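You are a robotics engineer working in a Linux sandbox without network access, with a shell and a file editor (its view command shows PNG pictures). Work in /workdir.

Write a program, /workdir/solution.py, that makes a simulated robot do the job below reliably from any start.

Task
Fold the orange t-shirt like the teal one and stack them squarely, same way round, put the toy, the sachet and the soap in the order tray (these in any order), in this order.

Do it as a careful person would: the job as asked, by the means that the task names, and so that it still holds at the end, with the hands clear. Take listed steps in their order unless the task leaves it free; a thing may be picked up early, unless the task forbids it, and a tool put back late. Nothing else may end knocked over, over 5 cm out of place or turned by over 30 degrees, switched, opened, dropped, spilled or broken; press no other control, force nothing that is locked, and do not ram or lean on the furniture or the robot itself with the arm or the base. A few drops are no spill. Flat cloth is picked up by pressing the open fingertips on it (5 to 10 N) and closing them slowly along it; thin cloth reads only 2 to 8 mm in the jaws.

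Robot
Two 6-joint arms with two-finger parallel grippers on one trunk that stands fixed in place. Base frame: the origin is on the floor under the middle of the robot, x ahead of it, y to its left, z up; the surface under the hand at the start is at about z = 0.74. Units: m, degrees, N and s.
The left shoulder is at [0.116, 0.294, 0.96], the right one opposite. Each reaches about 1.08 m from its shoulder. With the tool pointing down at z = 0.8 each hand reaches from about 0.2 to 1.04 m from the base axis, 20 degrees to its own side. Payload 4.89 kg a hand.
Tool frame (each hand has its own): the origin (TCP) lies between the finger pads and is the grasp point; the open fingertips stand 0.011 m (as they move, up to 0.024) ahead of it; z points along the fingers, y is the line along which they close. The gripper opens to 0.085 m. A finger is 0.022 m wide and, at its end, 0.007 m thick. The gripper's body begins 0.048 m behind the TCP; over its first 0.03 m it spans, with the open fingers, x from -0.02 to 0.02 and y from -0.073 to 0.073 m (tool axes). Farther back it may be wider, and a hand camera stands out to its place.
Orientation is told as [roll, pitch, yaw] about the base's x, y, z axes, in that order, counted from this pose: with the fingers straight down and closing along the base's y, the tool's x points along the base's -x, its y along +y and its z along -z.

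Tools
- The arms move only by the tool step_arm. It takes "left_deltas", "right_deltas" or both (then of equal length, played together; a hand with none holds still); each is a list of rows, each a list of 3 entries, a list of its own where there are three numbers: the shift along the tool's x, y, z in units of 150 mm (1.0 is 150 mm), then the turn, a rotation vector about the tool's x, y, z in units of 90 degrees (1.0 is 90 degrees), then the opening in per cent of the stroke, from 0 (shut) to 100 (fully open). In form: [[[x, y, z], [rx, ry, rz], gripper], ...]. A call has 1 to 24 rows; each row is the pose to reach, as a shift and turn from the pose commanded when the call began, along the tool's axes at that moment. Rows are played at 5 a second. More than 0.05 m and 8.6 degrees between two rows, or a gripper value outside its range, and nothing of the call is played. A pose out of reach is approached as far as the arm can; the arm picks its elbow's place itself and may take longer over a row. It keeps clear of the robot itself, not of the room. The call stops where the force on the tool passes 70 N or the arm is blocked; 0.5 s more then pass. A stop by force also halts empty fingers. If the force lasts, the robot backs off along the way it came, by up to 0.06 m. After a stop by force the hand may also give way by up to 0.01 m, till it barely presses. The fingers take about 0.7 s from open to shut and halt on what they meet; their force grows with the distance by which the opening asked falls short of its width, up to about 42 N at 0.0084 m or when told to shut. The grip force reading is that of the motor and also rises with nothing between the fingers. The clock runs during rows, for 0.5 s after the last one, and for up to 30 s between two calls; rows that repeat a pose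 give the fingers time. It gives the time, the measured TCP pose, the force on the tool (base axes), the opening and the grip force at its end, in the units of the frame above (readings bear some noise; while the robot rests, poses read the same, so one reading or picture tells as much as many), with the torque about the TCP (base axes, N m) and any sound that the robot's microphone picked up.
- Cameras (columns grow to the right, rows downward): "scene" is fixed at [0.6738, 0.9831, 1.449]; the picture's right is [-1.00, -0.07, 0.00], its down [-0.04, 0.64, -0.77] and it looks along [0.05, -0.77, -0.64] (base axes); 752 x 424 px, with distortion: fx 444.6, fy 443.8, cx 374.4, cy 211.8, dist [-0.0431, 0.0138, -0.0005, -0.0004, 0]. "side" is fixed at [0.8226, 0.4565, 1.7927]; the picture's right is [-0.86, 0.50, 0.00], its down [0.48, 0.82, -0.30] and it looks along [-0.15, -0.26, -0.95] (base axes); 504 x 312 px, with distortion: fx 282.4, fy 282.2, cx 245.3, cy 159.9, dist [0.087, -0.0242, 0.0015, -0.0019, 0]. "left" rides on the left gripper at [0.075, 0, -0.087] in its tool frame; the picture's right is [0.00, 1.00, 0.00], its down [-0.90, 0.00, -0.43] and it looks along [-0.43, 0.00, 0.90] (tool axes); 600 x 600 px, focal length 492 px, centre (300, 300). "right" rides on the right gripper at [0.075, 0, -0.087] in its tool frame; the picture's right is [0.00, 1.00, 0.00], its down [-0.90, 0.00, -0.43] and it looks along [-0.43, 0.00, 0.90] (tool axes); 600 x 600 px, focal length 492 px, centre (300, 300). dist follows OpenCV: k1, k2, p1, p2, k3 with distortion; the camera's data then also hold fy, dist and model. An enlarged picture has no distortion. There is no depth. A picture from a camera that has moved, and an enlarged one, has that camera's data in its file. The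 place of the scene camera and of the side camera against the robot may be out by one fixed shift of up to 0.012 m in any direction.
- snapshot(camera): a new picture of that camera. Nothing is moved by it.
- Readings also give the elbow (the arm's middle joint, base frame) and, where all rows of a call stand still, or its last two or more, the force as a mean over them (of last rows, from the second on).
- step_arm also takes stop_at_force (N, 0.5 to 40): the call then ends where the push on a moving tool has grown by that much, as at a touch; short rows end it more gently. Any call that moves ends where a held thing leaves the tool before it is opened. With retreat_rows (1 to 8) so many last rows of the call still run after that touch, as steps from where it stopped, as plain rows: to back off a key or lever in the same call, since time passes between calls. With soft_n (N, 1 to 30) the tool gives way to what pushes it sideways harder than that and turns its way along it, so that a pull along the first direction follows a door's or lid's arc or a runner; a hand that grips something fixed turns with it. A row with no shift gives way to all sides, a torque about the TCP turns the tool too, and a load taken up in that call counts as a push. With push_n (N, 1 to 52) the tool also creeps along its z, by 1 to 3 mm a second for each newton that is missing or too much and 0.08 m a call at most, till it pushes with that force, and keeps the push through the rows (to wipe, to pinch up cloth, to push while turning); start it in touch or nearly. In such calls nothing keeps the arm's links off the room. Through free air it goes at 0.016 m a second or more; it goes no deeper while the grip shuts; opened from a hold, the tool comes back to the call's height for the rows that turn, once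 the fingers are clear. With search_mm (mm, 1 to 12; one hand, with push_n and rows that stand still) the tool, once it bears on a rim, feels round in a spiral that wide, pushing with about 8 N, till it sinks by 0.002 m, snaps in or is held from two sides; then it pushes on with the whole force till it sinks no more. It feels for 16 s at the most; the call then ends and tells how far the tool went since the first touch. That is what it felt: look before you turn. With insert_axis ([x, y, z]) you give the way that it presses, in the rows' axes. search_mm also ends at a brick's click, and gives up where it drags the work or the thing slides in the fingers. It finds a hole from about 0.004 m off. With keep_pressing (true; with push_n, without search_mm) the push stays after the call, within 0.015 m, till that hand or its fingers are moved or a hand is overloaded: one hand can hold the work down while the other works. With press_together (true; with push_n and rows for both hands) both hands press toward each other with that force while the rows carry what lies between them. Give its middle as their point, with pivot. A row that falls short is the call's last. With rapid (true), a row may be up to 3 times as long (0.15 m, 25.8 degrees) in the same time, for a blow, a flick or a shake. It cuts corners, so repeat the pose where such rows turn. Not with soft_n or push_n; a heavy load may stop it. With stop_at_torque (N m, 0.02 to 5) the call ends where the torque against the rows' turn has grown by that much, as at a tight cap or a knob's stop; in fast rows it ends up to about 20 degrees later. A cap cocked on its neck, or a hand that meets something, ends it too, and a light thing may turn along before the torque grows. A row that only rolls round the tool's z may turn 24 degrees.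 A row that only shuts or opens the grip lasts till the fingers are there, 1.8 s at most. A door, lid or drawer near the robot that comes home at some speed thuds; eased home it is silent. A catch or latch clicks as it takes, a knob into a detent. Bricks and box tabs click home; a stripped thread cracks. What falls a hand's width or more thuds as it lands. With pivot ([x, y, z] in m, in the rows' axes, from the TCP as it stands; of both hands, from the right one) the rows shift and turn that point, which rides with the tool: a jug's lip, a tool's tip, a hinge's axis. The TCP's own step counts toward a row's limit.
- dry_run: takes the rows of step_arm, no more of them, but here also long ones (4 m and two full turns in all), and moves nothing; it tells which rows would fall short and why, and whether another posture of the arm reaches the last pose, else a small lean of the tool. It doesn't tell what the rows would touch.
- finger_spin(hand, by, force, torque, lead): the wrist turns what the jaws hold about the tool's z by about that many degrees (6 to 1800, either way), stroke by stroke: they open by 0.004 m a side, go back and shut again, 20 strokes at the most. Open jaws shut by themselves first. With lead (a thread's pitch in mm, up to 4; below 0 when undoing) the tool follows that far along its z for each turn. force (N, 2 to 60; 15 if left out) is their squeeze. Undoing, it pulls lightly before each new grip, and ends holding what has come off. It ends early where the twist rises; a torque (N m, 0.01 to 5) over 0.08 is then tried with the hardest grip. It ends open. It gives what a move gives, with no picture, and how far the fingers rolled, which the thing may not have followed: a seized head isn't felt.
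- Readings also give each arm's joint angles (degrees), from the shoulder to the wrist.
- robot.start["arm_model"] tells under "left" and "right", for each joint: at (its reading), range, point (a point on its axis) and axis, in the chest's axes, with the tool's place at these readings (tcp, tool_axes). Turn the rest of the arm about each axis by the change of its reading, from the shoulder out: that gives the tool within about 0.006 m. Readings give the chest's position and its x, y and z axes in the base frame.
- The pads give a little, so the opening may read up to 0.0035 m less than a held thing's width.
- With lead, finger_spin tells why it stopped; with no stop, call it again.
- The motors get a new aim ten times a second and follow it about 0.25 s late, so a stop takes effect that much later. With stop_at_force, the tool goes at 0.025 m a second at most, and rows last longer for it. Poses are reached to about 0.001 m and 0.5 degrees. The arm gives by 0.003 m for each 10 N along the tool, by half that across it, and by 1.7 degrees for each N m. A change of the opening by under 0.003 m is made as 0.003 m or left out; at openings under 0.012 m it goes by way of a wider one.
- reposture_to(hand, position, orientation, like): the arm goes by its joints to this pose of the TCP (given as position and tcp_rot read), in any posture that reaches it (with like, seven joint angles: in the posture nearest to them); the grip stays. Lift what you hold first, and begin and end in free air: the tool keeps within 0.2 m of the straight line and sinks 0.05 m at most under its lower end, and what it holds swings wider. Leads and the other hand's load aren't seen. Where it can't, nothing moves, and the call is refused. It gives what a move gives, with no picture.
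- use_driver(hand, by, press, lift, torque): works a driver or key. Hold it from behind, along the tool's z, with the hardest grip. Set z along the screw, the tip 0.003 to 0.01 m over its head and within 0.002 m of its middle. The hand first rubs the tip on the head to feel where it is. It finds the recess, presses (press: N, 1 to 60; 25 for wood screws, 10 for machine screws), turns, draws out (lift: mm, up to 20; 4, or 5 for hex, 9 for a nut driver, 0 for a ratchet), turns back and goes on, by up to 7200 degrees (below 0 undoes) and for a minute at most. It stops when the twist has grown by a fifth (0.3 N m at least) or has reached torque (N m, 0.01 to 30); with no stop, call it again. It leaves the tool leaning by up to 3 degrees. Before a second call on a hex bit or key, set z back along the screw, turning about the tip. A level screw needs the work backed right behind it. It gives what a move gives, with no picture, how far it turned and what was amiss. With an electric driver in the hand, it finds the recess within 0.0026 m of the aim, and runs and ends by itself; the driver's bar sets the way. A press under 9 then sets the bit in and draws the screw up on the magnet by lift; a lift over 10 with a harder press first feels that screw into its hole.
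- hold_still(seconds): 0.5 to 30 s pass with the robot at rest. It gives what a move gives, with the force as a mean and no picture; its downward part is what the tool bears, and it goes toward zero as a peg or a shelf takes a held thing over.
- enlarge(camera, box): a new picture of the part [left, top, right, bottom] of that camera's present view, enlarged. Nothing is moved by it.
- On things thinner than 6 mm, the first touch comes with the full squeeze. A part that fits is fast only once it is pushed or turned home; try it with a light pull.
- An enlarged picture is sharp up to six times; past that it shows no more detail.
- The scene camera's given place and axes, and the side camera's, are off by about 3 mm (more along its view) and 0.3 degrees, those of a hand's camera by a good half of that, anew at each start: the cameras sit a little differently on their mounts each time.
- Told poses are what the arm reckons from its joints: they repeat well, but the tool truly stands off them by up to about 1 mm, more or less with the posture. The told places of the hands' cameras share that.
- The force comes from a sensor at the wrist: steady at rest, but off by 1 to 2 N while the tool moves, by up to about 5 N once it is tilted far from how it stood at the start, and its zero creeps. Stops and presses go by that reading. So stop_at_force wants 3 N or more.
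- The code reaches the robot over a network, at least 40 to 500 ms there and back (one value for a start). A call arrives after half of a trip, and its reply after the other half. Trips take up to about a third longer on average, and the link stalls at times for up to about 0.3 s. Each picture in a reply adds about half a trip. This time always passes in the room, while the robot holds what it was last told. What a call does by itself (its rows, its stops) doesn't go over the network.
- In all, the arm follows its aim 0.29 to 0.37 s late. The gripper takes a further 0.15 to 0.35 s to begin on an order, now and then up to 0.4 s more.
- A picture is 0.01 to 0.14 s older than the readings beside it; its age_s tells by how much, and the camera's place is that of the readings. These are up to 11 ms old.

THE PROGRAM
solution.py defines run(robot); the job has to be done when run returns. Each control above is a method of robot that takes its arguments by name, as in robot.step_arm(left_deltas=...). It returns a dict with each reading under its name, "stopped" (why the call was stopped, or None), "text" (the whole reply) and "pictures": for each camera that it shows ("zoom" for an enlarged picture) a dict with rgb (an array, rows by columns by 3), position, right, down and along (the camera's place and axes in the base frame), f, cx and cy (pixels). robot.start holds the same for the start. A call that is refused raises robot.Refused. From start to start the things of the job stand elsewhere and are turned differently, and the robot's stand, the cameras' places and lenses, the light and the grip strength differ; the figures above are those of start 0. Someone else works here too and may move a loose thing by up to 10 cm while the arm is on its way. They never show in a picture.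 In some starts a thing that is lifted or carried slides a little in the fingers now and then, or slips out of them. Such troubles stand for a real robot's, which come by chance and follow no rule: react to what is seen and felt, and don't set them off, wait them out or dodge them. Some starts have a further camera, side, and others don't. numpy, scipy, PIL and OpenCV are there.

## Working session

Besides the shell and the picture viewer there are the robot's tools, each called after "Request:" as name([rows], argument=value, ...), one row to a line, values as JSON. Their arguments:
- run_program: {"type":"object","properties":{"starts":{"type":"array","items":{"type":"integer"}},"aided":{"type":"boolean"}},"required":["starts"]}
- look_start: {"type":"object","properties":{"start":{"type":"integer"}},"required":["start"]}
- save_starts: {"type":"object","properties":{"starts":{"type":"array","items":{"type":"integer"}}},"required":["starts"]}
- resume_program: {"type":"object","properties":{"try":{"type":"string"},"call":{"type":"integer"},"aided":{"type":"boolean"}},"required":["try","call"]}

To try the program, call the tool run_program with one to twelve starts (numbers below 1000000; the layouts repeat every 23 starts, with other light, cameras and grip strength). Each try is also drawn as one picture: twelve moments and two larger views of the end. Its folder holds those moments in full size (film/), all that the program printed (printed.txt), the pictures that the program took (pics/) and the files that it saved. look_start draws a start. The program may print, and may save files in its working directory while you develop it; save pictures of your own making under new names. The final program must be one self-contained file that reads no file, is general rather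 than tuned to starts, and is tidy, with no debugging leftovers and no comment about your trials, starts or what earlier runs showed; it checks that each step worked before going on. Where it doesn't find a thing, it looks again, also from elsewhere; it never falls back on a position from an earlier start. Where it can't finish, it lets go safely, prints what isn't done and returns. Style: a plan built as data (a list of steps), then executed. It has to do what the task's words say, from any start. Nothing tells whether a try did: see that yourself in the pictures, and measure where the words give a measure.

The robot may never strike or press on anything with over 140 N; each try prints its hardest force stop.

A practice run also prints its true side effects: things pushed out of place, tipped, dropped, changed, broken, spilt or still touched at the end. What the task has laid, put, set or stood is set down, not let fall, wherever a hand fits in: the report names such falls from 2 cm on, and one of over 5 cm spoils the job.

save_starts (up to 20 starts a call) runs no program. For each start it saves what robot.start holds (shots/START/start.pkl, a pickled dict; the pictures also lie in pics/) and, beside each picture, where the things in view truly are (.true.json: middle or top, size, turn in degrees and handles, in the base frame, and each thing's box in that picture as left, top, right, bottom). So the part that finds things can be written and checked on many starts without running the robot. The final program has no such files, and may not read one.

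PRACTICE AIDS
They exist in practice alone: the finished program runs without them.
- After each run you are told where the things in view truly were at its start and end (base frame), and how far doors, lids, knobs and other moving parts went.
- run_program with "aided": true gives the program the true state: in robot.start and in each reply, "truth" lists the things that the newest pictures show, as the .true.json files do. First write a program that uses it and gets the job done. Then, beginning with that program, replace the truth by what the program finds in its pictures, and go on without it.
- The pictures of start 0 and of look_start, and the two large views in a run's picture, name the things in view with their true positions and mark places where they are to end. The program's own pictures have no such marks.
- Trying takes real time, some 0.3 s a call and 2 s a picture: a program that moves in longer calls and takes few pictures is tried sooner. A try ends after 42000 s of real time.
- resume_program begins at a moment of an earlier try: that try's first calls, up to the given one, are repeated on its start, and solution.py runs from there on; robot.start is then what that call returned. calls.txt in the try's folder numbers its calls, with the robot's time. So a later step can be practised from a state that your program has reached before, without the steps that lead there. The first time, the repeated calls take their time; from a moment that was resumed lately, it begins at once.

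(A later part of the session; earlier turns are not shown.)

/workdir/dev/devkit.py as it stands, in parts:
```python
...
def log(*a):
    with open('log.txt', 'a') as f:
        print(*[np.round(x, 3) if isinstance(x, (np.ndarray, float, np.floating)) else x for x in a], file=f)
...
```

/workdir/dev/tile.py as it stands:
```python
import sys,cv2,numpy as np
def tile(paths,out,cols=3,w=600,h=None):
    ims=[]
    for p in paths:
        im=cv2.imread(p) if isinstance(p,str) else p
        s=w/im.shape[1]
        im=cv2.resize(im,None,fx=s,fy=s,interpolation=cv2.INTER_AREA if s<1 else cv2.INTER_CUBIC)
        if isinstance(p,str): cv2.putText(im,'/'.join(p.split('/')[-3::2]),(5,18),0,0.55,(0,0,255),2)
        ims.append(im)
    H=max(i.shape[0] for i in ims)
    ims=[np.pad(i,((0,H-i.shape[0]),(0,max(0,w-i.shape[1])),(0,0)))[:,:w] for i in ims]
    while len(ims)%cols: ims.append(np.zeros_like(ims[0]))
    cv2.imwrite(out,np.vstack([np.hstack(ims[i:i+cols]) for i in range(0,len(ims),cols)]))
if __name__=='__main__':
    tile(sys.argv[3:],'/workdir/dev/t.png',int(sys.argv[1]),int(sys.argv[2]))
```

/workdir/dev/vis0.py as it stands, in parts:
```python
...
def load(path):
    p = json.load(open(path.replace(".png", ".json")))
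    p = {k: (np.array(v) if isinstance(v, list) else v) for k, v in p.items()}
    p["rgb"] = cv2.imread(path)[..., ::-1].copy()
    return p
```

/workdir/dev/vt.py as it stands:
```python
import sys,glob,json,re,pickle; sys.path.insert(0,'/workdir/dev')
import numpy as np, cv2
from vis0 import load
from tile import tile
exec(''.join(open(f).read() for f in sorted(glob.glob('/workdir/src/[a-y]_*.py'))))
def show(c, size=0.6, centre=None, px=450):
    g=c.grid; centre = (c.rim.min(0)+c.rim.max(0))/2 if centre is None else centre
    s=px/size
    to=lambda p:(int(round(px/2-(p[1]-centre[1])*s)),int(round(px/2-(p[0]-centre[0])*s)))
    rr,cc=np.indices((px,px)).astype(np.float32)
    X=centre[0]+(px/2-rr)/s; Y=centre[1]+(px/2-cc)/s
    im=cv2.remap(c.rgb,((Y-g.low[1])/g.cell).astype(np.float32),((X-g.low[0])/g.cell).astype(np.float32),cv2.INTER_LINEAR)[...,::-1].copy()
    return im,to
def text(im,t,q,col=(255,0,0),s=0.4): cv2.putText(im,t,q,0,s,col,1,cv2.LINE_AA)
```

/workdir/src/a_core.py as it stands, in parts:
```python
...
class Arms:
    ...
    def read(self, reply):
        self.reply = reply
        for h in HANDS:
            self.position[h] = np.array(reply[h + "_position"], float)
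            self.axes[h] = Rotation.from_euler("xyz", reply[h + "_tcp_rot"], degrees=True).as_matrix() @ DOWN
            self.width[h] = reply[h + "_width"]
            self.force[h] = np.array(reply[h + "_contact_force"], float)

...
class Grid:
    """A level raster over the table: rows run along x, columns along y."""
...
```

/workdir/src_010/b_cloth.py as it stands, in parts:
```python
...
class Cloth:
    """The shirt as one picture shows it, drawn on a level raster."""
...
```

```bash
cd /workdir; for s in 0 1 2 3 4 5 6 7 8 9 10 11; do echo "== $s"; grep -hE "^(near|READY|STRIP|HEM|PACKET|STACKED|TROUBLE|HOLD)" runs/012_start$s/log.txt | sed 's/^HOLD \([a-z]*\).*/\1/' | cut -c1-200; done
```

```text
== 0
near 0.48 left 0.12 38 6 0.028 0.03 open 10 0.045 0.05
corners
drape
READY stray 0.007 neck [ 0.465 -0.092] cuff [ 0.353 -0.363] hem [-0.004 -0.267] moved [0.001 0.027] turn 6.349
TROUBLE the shirt slipped out of a hand
== 1
near 0.604 left 0.1 20 20 0.028 0.012 fold 10 0.04 0.01
corners
shoulders
drape
READY stray 0.007 neck [ 0.453 -0.103] cuff [ 0.351 -0.372] hem [ 0.007 -0.278] moved [-0.003  0.025] turn 7.631
TROUBLE the fingers did not catch the cloth
== 2
near 0.48 left 0.12 38 6 0.022 0.012 open 35 0.04 0.01
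corners
drape
READY stray 0.005 neck [ 0.47  -0.091] cuff [ 0.331 -0.342] hem [-0.    -0.251] moved [-0.008  0.032] turn 6.151
STRIP want 0.198 widths [0.177 0.173] stray 0.004 0.003 length 0.475 neck [ 0.47  -0.095] shift 0.129 moved [-0.007 -0.136] turn -1.697
PACKET run 0.003 0.241 collar 0.238 reach -0.092 0.097 size 0.238 0.189 area 0.041
STACKED run -0.12 0.118 reach -0.17 0.096 size 0.238 0.265 area 0.043
TROUBLE the toy did not come up
TROUBLE the toy did not come up
TROUBLE the toy did not come up
== 3
near 0.555 left 0.119 20 6 0.028 0.03 open 10 0.045 0.01
corners
shoulders
drape
READY stray 0.005 neck [ 0.467 -0.094] cuff [ 0.358 -0.366] hem [-0.004 -0.262] moved [-0.01   0.028] turn 9.011
STRIP want 0.198 widths [0.192 0.183] stray 0.009 0.005 length 0.48 neck [ 0.467 -0.098] shift 0.136 moved [-0.006 -0.141] turn -1.466
PACKET run 0.003 0.242 collar 0.232 reach -0.099 0.104 size 0.239 0.203 area 0.043
STACKED run -0.155 0.113 reach -0.115 0.1 size 0.268 0.215 area 0.044
STACKED run -0.151 0.113 reach -0.115 0.099 size 0.264 0.214 area 0.042
== 4
near 0.48 left 0.088 38 20 0.028 0.012 corner 15 0 0.0
corners
shoulders
drape
READY stray 0.004 neck [ 0.473 -0.099] cuff [ 0.343 -0.353] hem [-0.004 -0.253] moved [-0.007  0.029] turn 6.636
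STRIP want 0.198 widths [0.187 0.195] stray 0.004 0.003 length 0.48 neck [ 0.471 -0.105] shift 0.127 moved [-0.014 -0.129] turn -2.435
PACKET run 0.005 0.248 collar 0.234 reach -0.104 0.102 size 0.243 0.206 area 0.045
STACKED run -0.095 0.144 reach -0.088 0.121 size 0.239 0.209 area 0.038
== 5
near 0.48 left 0.12 20 6 0.022 0.012 open 35 0.04 0.05
corners
drape
READY stray 0.002 neck None cuff [ 0.358 -0.358] hem [ 0.003 -0.262] moved [-0.015  0.021] turn 5.237
drape
READY stray 0.003 neck [ 0.422 -0.065] cuff [ 0.359 -0.355] hem [-0.007 -0.259] moved [-0.     0.028] turn 7.258
drape
READY stray 0.003 neck [ 0.438 -0.064] cuff [ 0.365 -0.354] hem [ 0.011 -0.266] moved [-0.003  0.015] turn 3.113
drape
READY stray 0.004 neck [ 0.424 -0.073] cuff [ 0.355 -0.363] hem [ 0.015 -0.269] moved [-0.001  0.018] turn 5.259
TROUBLE the shirt does not come to lie flat
== 6
near 0.515 left 0.12 38 6 0.028 0.03 fold 10 0.03 0.04
corners
drape
READY stray 0.007 neck [ 0.465 -0.066] cuff [ 0.361 -0.342] hem [ 0.024 -0.278] moved [0.001 0.006] turn 1.927
drape
READY stray 0.007 neck [ 0.463 -0.087] cuff [ 0.352 -0.35 ] hem [-0.001 -0.25 ] moved [-0.009  0.018] turn 4.741
STRIP want 0.198 widths [0.184 0.166] stray 0.008 0.006 length 0.473 neck [ 0.462 -0.086] shift 0.125 moved [-0.004 -0.127] turn 0.031
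PACKET run -0.0 0.233 collar 0.229 reach -0.09 0.096 size 0.234 0.187 area 0.039
STACKED run -0.123 0.134 reach -0.102 0.104 size 0.257 0.206 area 0.047
TROUBLE the soap did not come up
== 7
near 0.48 left 0.12 20 20 0.028 0.012 open 20 0.036 0.04
corners
drape
READY stray 0.005 neck None cuff [ 0.359 -0.355] hem [ 0.004 -0.265] moved [-0.004  0.022] turn 3.896
drape
READY stray 0.004 neck [ 0.476 -0.076] cuff [ 0.37  -0.356] hem [ 0.015 -0.276] moved [-0.004  0.012] turn 2.38
drape
READY stray 0.003 neck None cuff [ 0.353 -0.354] hem [ 0.006 -0.257] moved [-0.001  0.032] turn 6.611
drape
READY stray 0.003 neck [ 0.478 -0.09 ] cuff [ 0.344 -0.357] hem [ 0.04  -0.276] moved [-0.014  0.02 ] turn 2.528
TROUBLE the shirt does not come to lie flat
== 8
near 0.48 left 0.12 38 6 0.022 0.012 fold 30 0.04 0.01
corners
shoulders
drape
READY stray 0.006 neck [ 0.472 -0.096] cuff [ 0.36  -0.353] hem [ 0.    -0.267] moved [-0.004  0.028] turn 6.818
STRIP want 0.198 widths [0.184 0.185] stray 0.004 0.003 length 0.481 neck [ 0.473 -0.099] shift 0.127 moved [-0.007 -0.121] turn -0.224
PACKET run 0.008 0.241 collar 0.237 reach -0.097 0.1 size 0.232 0.198 area 0.041
STACKED run -0.118 0.131 reach -0.106 0.108 size 0.249 0.214 area 0.045
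== 9
near 0.48 left 0.12 20 6 0.028 0.03 open 45 0.036 0.03
corners
drape
READY stray 0.004 neck [ 0.472 -0.09 ] cuff [ 0.359 -0.363] hem [ 0.01  -0.267] moved [-0.01   0.029] turn 6.159
STRIP want 0.198 widths [0.186 0.175] stray 0.006 0.005 length 0.477 neck [ 0.471 -0.095] shift 0.127 moved [-0.    -0.128] turn -0.681
PACKET run 0.009 0.247 collar 0.237 reach -0.094 0.099 size 0.238 0.193 area 0.042
TROUBLE the fingers did not catch the cloth
== 10
near 0.519 left 0.12 38 20 0.028 0.012 corner 15 0 0.02
corners
shoulders
drape
READY stray 0.003 neck None cuff [ 0.35 -0.35] hem [ 0.02  -0.273] moved [-0.009  0.032] turn 7.122
drape
READY stray 0.002 neck None cuff [ 0.356 -0.351] hem [ 0.026 -0.285] moved [-0.004  0.015] turn 3.368
drape
READY stray 0.003 neck None cuff [ 0.336 -0.353] hem [ 0.027 -0.26 ] moved [-0.005  0.034] turn 7.337
TROUBLE the shirt does not come to lie flat
== 11
near 0.48 left 0.12 20 6 0.022 0.012 open 20 0.05 0.05
corners
corners
shoulders
flank
TROUBLE the hands did not get to the shirt
flank
TROUBLE the hands did not get to the shirt
TROUBLE the shirt does not come to lie flat
```

```bash
cd /workdir; cat > dev/stk.py <<'E'
# stk.py RUN cols px starts... : strip, packet and stacked views
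exec(open('/workdir/dev/vt.py').read())
run=sys.argv[1]; cols=int(sys.argv[2]); px=int(sys.argv[3]); ims=[]
G=Grid((0.1,-0.7),(1.2,0.8),0.001)
def marks(im,to):
    for x in np.arange(0.2,1.3,0.1):
        for y in np.arange(-0.8,0.8,0.1): cv2.drawMarker(im,to((x,y)),(255,0,0),cv2.MARKER_CROSS,5,1)
        text(im,f'{x:.1f}',(2,to((x,0))[1]))
    for y in np.arange(-0.8,0.8,0.1): text(im,f'{y:.1f}',(to((0,y))[0]-10,px-4))
for s in sys.argv[4:]:
    d=f'/workdir/runs/{run}_start{s}'; L=open(d+'/log.txt').read().split('\n')
    cnt={'left':0,'right':0,'scene':0}; last={}; want=[]
    for l in L:
        m=re.match(r'\[\d+\] snapshot (\w+)',l)
        if m: cnt[m.group(1)]+=1
        if l.startswith('STEP fold_near'): want.append(('right',cnt['right'],0.745,0.56))
        if l.startswith('STRIP'): want.append(('right',cnt['right'],0.748,0.56))
        if l.startswith('PACKET'): want.append(('right',cnt['right'],0.755,0.36))
        if l.startswith('STACKED') and want[-1][0]!='left': want.append(('left',cnt['left'],0.795,0.36))
    for k in range(4):
        if k>=len(want): ims.append(np.zeros((px,px,3),np.uint8)); continue
        cam,n,z,size=want[k]; f=sorted(glob.glob(d+f'/pics/*_{cam}.png'))[n]
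        c=Cloth(load(f),G,z); im,to=show(c,size,px=px); text(im,f'{s}:{f.split("/")[-1][:3]} {c.area:.3f}',(4,14),(0,0,255),0.5); marks(im,to); ims.append(im)
tile(ims,'/workdir/dev/t.png',cols,px)
E
python3 dev/stk.py 012 4 470 3 4 6 8
```

```text
(no output)
```

View /workdir/dev/t.png

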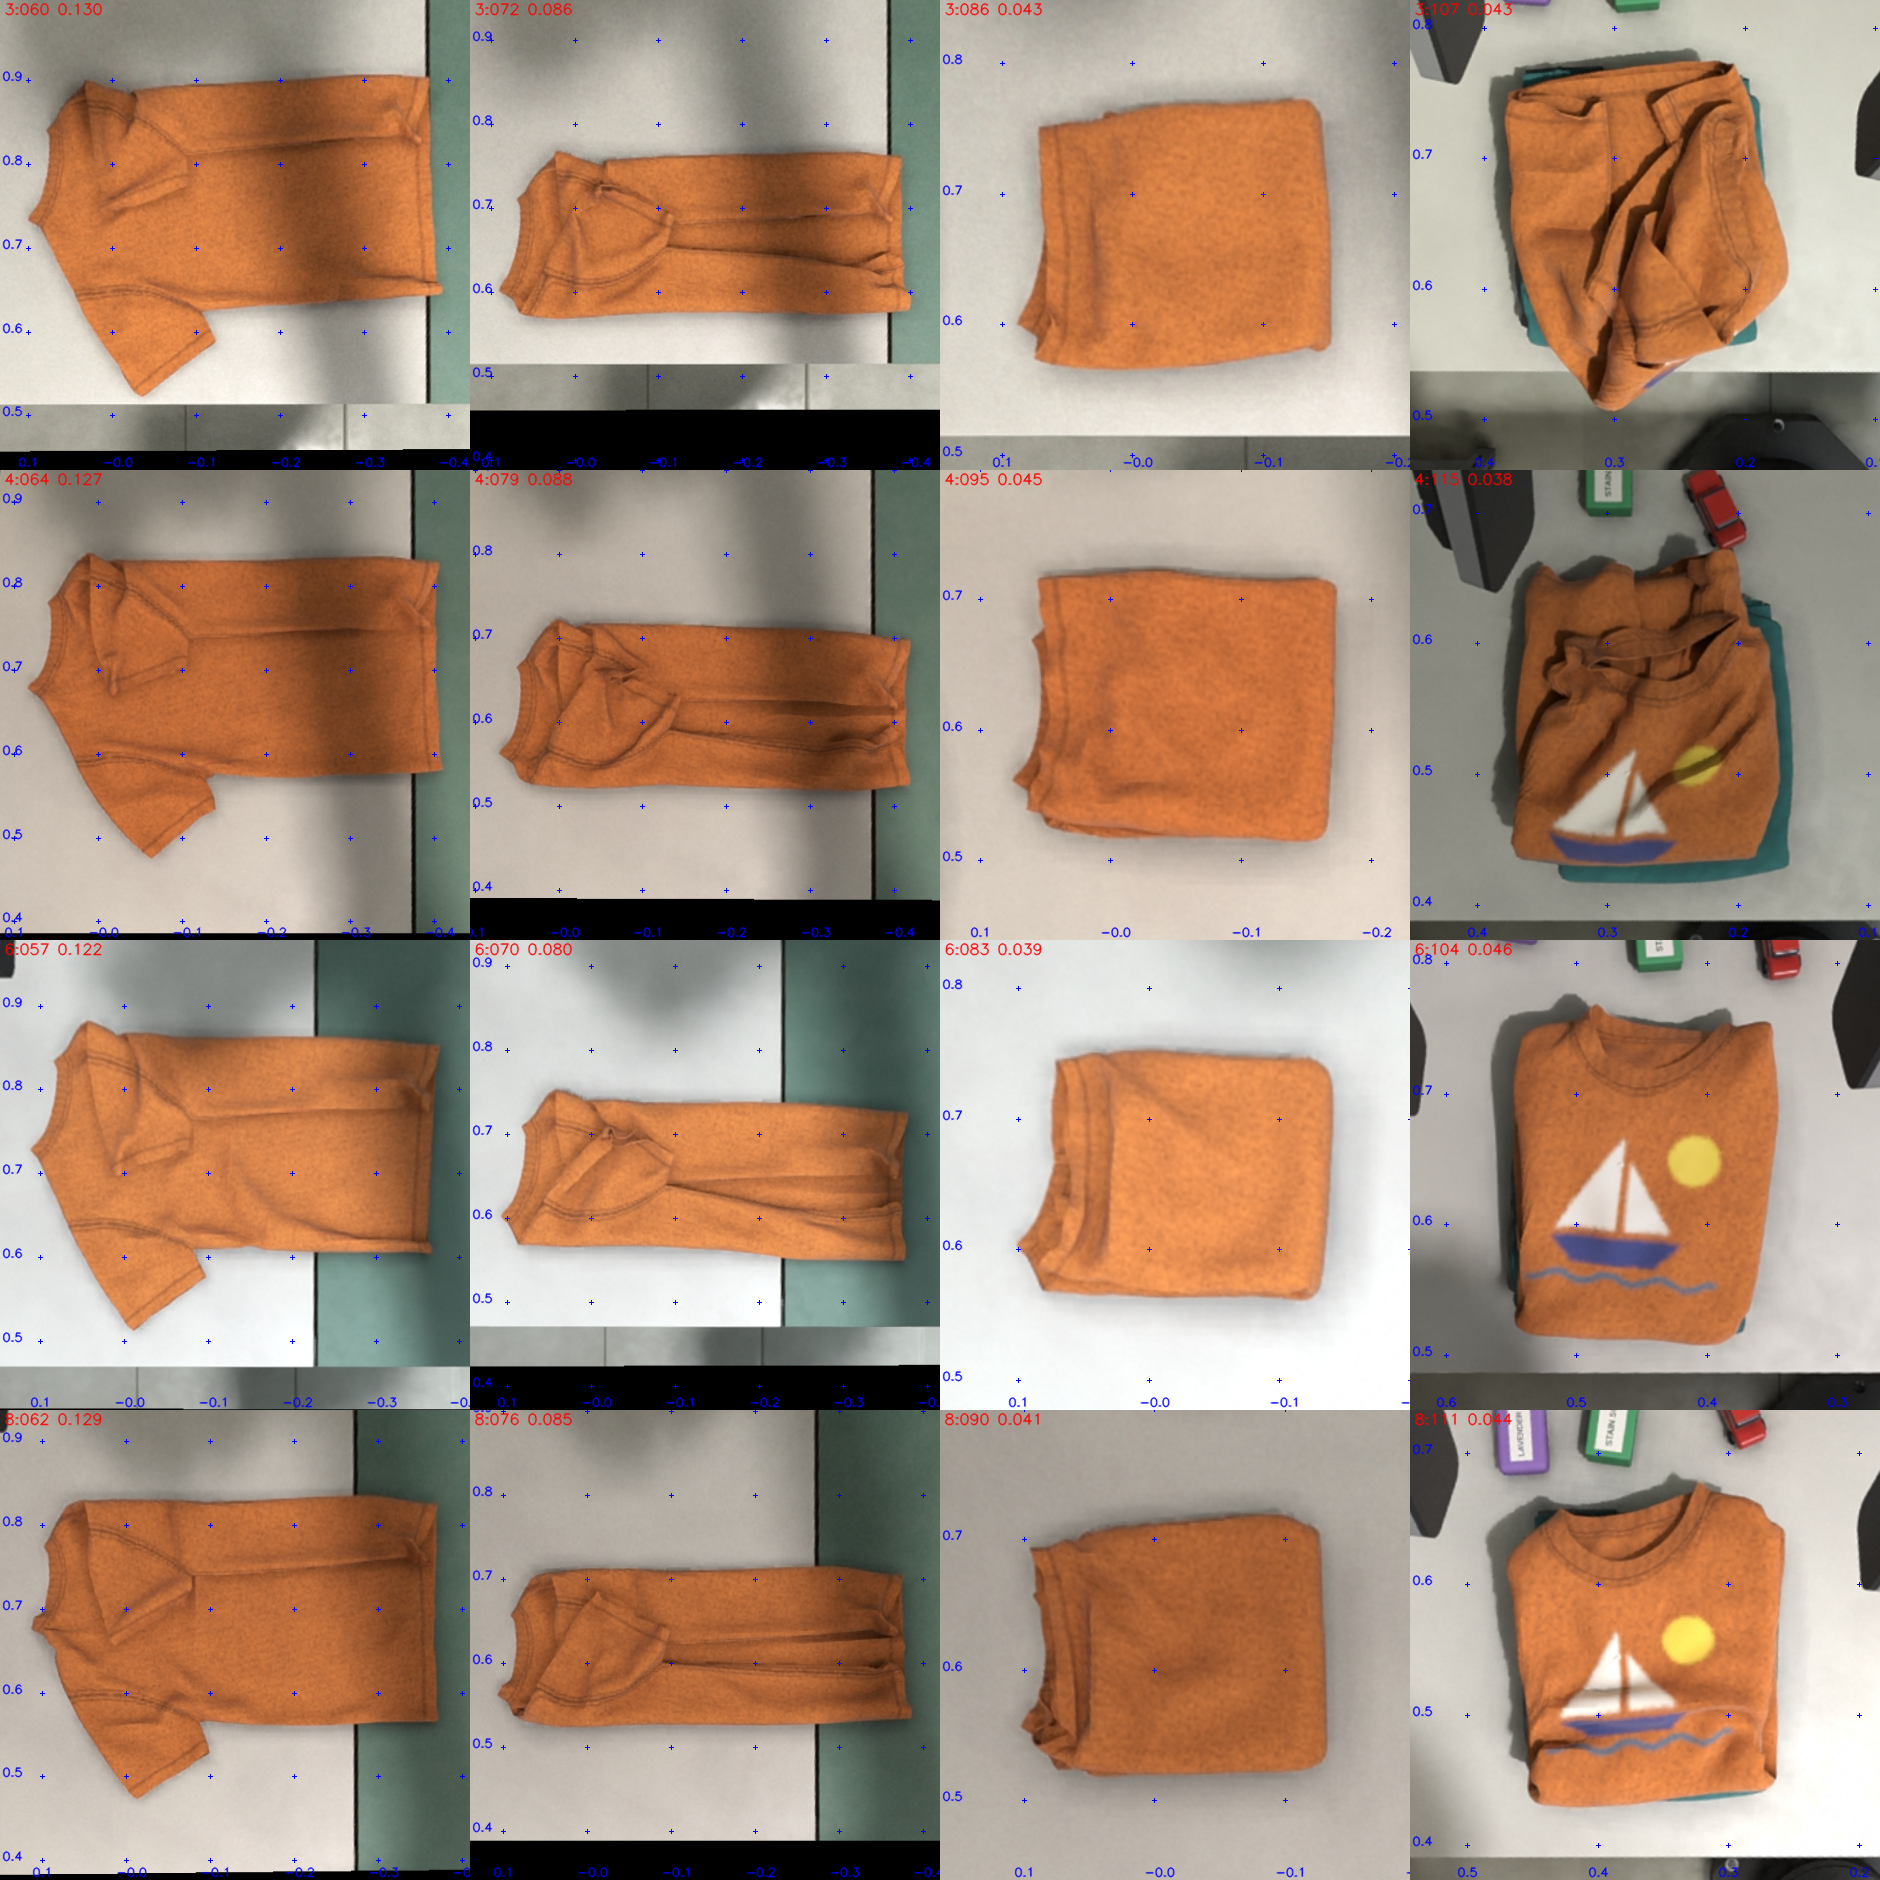

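```bash
cd /workdir; ls; wc -l src/*.py dev/e7.py dev/devkit.py; cat src/a_core.py
```

```text
__pycache__
dev
pics
runs
shots
solution.py
src
src_009
src_010
start0
  306 src/a_core.py
   66 src/b_boxes.py
  141 src/b_cloth.py
  245 src/c_hands.py
   51 src/d_eyes.py
  209 src/e_open.py
  182 src/f_fold.py
  133 src/g_things.py
   46 dev/e7.py
   36 dev/devkit.py
 1415 total
import itertools
import math

import cv2
import numpy as np
from scipy import ndimage, optimize
from scipy.spatial.transform import Rotation

HANDS = ("left", "right")
SIDE = {"left": 1.0, "right": -1.0}
OTHER = {"left": "right", "right": "left"}
DOWN = np.diag([-1.0, 1.0, -1.0])
UP = np.array([0.0, 0.0, 1.0])
TABLE = 0.74
STROKE = 0.085
MAX_STRETCH = 0.808


class Trouble(Exception):
    """A step could not be done."""


# ---------------------------------------------------------------- geometry

def vec(*values):
    return np.array(values, float)


def at(xy, z):
    return vec(xy[0], xy[1], z)


def unit(v):
    return np.asarray(v, float) / max(np.linalg.norm(v), 1e-9)


def way(degrees):
    return vec(math.cos(math.radians(degrees)), math.sin(math.radians(degrees)))


def bearing(v):
    return math.degrees(math.atan2(v[1], v[0]))


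def wrap(degrees, period=360.0):
    return (degrees + period / 2) % period - period / 2


def across(v):
    return vec(-v[1], v[0])


def tipped(yaw, lean):
    """Tool axes (for many, too): fingers down, turned by yaw, then tipped along a level vector of degrees."""
    yaw, lean = np.asarray(yaw, float), np.asarray(lean, float)
    tip = Rotation.from_rotvec(lean[..., [1, 0, 0]] * vec(1, -1, 0), degrees=True)
    return (tip * Rotation.from_rotvec(yaw[..., None] * UP, degrees=True)).as_matrix() @ DOWN


def tool(yaw=0.0, pitch=0.0):
    return tipped(yaw, pitch * way(yaw))


def tips_ahead(opening):
    """How far the fingertips stand ahead of the TCP at an opening given in per cent."""
    swing = 0.0376 - STROKE * (1 - opening / 100) / 2
    return math.sqrt(0.0571 ** 2 - swing ** 2) - 0.0325


def tcp_over(tips, axes, opening):
    """TCP position that centres the fingertips on a point, with their lowest edge at its height."""
    sag = 0.009 * np.abs(axes[..., 2, 0]) + (STROKE * opening / 200 + 0.003) * np.abs(axes[..., 2, 1])
    return tips - tips_ahead(opening) * axes[..., 2] + np.asarray(sag)[..., None] * UP


def shoulder(hand):
    return vec(0.06, 0.42 * SIDE[hand], 0.96)


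def outward(hand, position):
    return bearing(position[:2] - shoulder(hand)[:2])


class Posture:
    """How an arm stands for each of a number of tool poses: whether it reaches, and balls that cover it."""

    UPPER_ARM, FOREARM = 0.425, 0.392
    RADII = np.array([0.014, 0.02, 0.026] * 2 + [0.03] * 2 + [0.045] * 4 + [0.047] * 3 + [0.046, 0.05, 0.055] + [0.06] * 4)

    def __init__(self, hand, position, axes, opening=100.0):
        position, axes, side = np.reshape(position, (-1, 3)), np.reshape(axes, (-1, 3, 3)), SIDE[hand]
        wrist = position - 0.242 * axes[..., 2] - shoulder(hand)
        angle = np.arctan2(wrist[:, 1], wrist[:, 0]) + side * np.arcsin(0.134 / np.maximum(np.hypot(*wrist.T[:2]), 0.135))
        ahead = np.stack([np.cos(angle), np.sin(angle), 0 * angle], 1)
        outer = side * np.cross(UP, ahead)
        link = side * np.cross(axes[..., 2], outer)
        bend = np.linalg.norm(link, axis=1)
        joint = wrist - 0.1 * link / np.maximum(bend, 1e-6)[:, None]
        run, rise = np.sum(joint * ahead, 1), joint[:, 2]
        self.stretch = np.hypot(run, rise)
        self.roll = np.degrees(np.arctan2(np.sum(link * axes[..., 1], 1), -np.sum(link * axes[..., 0], 1)))
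        self.reached = (self.stretch > 0.2) & (self.stretch <= MAX_STRETCH) & (bend > 0.5) & (np.abs(self.roll) < 168)

        cosine = (self.UPPER_ARM ** 2 + self.stretch ** 2 - self.FOREARM ** 2) / (2 * self.UPPER_ARM * self.stretch)
        slope = np.arctan2(rise, run) + np.arccos(np.clip(cosine, -1, 1))
        elbow = self.UPPER_ARM * (np.cos(slope)[:, None] * ahead + np.sin(slope)[:, None] * UP)
        arm = ([joint + shift * outer for shift in (-0.02, 0.06, 0.135)] +
               [(1 - part) * (joint + 0.134 * outer) + part * elbow - 0.007 * outer for part in (0.2, 0.45, 0.7, 1.0)] +
               [part * elbow - 0.138 * outer for part in (1.0, 0.7, 0.4)])
        half = STROKE * opening / 200
        gripper = np.array([(0, s * y, z) for s in (1, -1) for y, z in ((half + 0.004, 0.008), (half + 0.02, -0.028), (0.05, -0.063))] +
                           [(0.075, y, -0.1) for y in (0.02, -0.02)] + [(0, 0, -back) for back in (0.1, 0.15, 0.2, 0.25)])
        self.balls = np.concatenate([position[:, None] + gripper @ axes.transpose(0, 2, 1), shoulder(hand) + np.stack(arm, 1)], 1)
        room = self.balls[..., 2] - self.RADII - TABLE
        self.fits = self.reached & (np.hypot(*wrist.T[:2]) > 0.25) & (room[:, 6:8].min(1) > 0.014) & (room[:, 8:].min(1) > 0.04)


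def gap_between(left, right):
    """Free distance between the two arms, given the balls of their postures."""
    squares = np.sum(left ** 2, -1)[..., :, None] + np.sum(right ** 2, -1)[..., None, :] - 2 * left @ np.swapaxes(right, -1, -2)
    return np.min(np.sqrt(np.maximum(squares, 0)) - Posture.RADII[:, None] - Posture.RADII, axis=(-1, -2))


def reaches(hand, position, axes):
    return Posture(hand, position, axes).reached[0]


def within_reach(hand, position, axes):
    """The position, drawn toward the shoulder as far as the arm needs."""
    for _ in range(3):
        excess = Posture(hand, position, axes).stretch[0] - MAX_STRETCH - 0.003
        if excess > 0:
            position = position - excess * at(way(outward(hand, position)), 0.0)
    return position


def wrist_turn(hand, start, goal):
    """Rotation vector from one pose to another, the way round that the wrist allows."""
    turn = Rotation.from_matrix(start[1].T @ goal[1]).as_rotvec()
    roll = np.diff(Posture(hand, [start[0], goal[0]], [start[1], goal[1]]).roll)[0]
    if abs(turn[2]) > 0.5 and abs(roll - math.degrees(turn[2])) > 180:
        return turn - 2 * math.pi * unit(turn)
    return turn


# ---------------------------------------------------------------- arms

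class Arms:
    """Moves the two hands through base-frame waypoints (position, axes, opening)."""

    def __init__(self, robot):
        self.robot = robot
        self.position, self.axes, self.width, self.force = {}, {}, {}, {}
        self.read(robot.start)
        self.opening = {h: 0.0 if self.width[h] < 0.02 else min(100.0, 100 * self.width[h] / STROKE) for h in HANDS}

    def read(self, reply):
        self.reply = reply
        for h in HANDS:
            self.position[h] = np.array(reply[h + "_position"], float)
            self.axes[h] = Rotation.from_euler("xyz", reply[h + "_tcp_rot"], degrees=True).as_matrix() @ DOWN
            self.width[h] = reply[h + "_width"]
            self.force[h] = np.array(reply[h + "_contact_force"], float)

    def pose(self, hand):
        return self.position[hand], self.axes[hand], self.opening[hand]

    def row(self, hand, pose):
        own = self.axes[hand].T
        shift = own @ (pose[0] - self.position[hand]) / 0.15
        turn = Rotation.from_matrix(own @ pose[1]).as_rotvec(degrees=True) / 90
        return [shift.tolist(), turn.tolist(), float(np.clip(pose[2], 0, 100))]

    def rows_through(self, routes, step, swing):
        """Poses row by row. The hands pass their waypoints together; a fourth entry asks for so many rows."""
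        now = {h: self.pose(h) for h in routes}
        poses = {h: [] for h in routes}
        for k in range(max(map(len, routes.values()))):
            count, goal, turn = 1, {}, {}
            for h, route in routes.items():
                point = (tuple(route[k]) if k < len(route) else ()) + (None,) * 4
                goal[h] = tuple(old if new is None else new for old, new in zip(now[h], point))
                turn[h] = wrist_turn(h, now[h], goal[h])
                count = max(count, point[3] or 1, math.ceil(np.linalg.norm(goal[h][0] - now[h][0]) / step),
                            math.ceil(math.degrees(np.linalg.norm(turn[h])) / swing))
            for h in routes:
                for part in np.arange(1, count + 1) / count:
                    axes = now[h][1] @ Rotation.from_rotvec(part * turn[h]).as_matrix()
                    position = within_reach(h, now[h][0] + part * (goal[h][0] - now[h][0]), axes)
                    poses[h].append((position, axes, now[h][2] + part * (goal[h][2] - now[h][2])))
            now = goal
        return poses

    def move(self, routes, step=0.046, swing=7.8, **options):
        """Plays the routes; returns why the robot stopped early, or None."""
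        poses = self.rows_through(routes, step, swing)
        if step > 0.046 or swing > 7.8:
            options["rapid"] = True
        total = len(next(iter(poses.values())))
        size = math.ceil(total / math.ceil(total / 24))
        for first in range(0, total, size):
            part = {h: rows[first:first + size] for h, rows in poses.items()}
            deltas = {h + "_deltas": [self.row(h, pose) for pose in rows] for h, rows in part.items()}
            self.read(self.robot.step_arm(**deltas, **options))
            if self.reply["stopped"]:
                return self.reply["stopped"]
            for h, rows in part.items():
                self.opening[h] = rows[-1][2]
            if any(np.linalg.norm(self.position[h] - rows[-1][0]) > 0.035 for h, rows in part.items()):
                return "the arm fell short"
        return None

    def hurry(self, routes):
        """Moves empty hands quickly through free air: together, or one after the other where they would meet."""
        parts = [routes]
        if len(routes) == 2:
            poses = self.rows_through(routes, 0.05, 11.0)
            left, right = (Posture(h, *zip(*(pose[:2] for pose in [self.pose(h)] + poses[h]))).balls for h in HANDS)
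            gaps = gap_between(left[:, None], right[None])
            least = [np.diagonal(gaps).min(), min(gaps[:, 0].min(), gaps[-1].min()), min(gaps[0].min(), gaps[:, -1].min())]
            orders = [parts] + [[{h: routes[h]} for h in hands] for hands in (HANDS, HANDS[::-1])]
            parts = orders[int(np.argmax(np.minimum(least, 0.02)))]
        for part in parts:
            why = self.move(part, step=0.10, swing=22.0)
            if why:
                return why
        return None

    def picture(self, camera):
        return self.robot.snapshot(camera=camera)["pictures"][camera]


# ---------------------------------------------------------------- pictures

def project(picture, points):
    """Pixel columns, rows and depths of base-frame points."""
    offset = np.asarray(points, np.float32) - picture["position"].astype(np.float32)
    depth = offset @ picture["along"].astype(np.float32)
    x, y = (offset @ picture[k].astype(np.float32) / np.maximum(depth, 1e-3) for k in ("right", "down"))
    if "dist" in picture:
        k1, k2, p1, p2, k3 = picture["dist"]
        r2 = np.minimum(x * x + y * y, 2.0)
        gain = 1 + r2 * (k1 + r2 * (k2 + r2 * k3))
        x, y = (x * gain + 2 * p1 * x * y + p2 * (r2 + 2 * x * x), y * gain + p1 * (r2 + 2 * y * y) + 2 * p2 * x * y)
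    return picture["cx"] + picture["f"] * x, picture["cy"] + picture.get("fy", picture["f"]) * y, depth


class Grid:
    """A level raster over the table: rows run along x, columns along y."""

    def __init__(self, low, high, cell):
        self.low, self.cell = vec(*low), cell
        self.shape = tuple(int((b - a) / cell) for a, b in zip(low, high))
        self.xy = (self.low + cell * np.stack(np.indices(self.shape), -1)).astype(np.float32)

    def index(self, points):
        return (np.asarray(points) - self.low) / self.cell

    def place(self, indices):
        return self.low + self.cell * np.asarray(indices, float)

    def view(self, picture, z, image=None):
        """The picture (or an image of its size) as it falls on the plane at height z, and where it covers."""
        image = picture["rgb"] if image is None else image
        u, v, depth = project(picture, np.dstack([self.xy, np.full(self.shape, z, np.float32)]))
        seen = (depth > 0.02) & (u > 1) & (v > 1) & (u < image.shape[1] - 1) & (v < image.shape[0] - 1)
        u, v = (np.where(seen, c - 0.5, -9).astype(np.float32) for c in (u, v))
        return cv2.remap(image, u, v, cv2.INTER_LINEAR), seen


# Hue range in degrees, least saturation and least brightness (0 to 1).
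COLOURS = {
    "orange": (13, 35, 0.42, 0.08),
    "teal": (160, 200, 0.33, 0.12),
    "toy": (-16, 10, 0.50, 0.12),
    "soap": (115, 160, 0.35, 0.12),
    "sachet": (245, 295, 0.25, 0.12),
    "tray": (39, 64, 0.50, 0.12),
}


def coloured(rgb, name):
    low, high, saturation, brightness = COLOURS[name]
    hsv = cv2.cvtColor(cv2.GaussianBlur(rgb.astype(np.float32) / 255, (0, 0), 0.8), cv2.COLOR_RGB2HSV)
    return ((hsv[..., 0] - low) % 360 <= high - low) & (hsv[..., 1] > saturation) & (hsv[..., 2] > brightness)


def disc(radius):
    size = 2 * max(1, int(round(radius))) + 1
    return cv2.getStructuringElement(cv2.MORPH_ELLIPSE, (size, size))


def morph(mask, operation, radius):
    return cv2.morphologyEx(mask.astype(np.uint8), operation, disc(radius)) > 0


def largest(mask):
    labels, count = ndimage.label(mask)
    if count == 0:
        return mask
    return labels == 1 + np.argmax(np.bincount(labels.ravel())[1:])


def outline(grid, mask):
    contours, _ = cv2.findContours(mask.astype(np.uint8), cv2.RETR_EXTERNAL, cv2.CHAIN_APPROX_NONE)
    return grid.place(max(contours, key=len)[:, 0, ::-1])
```

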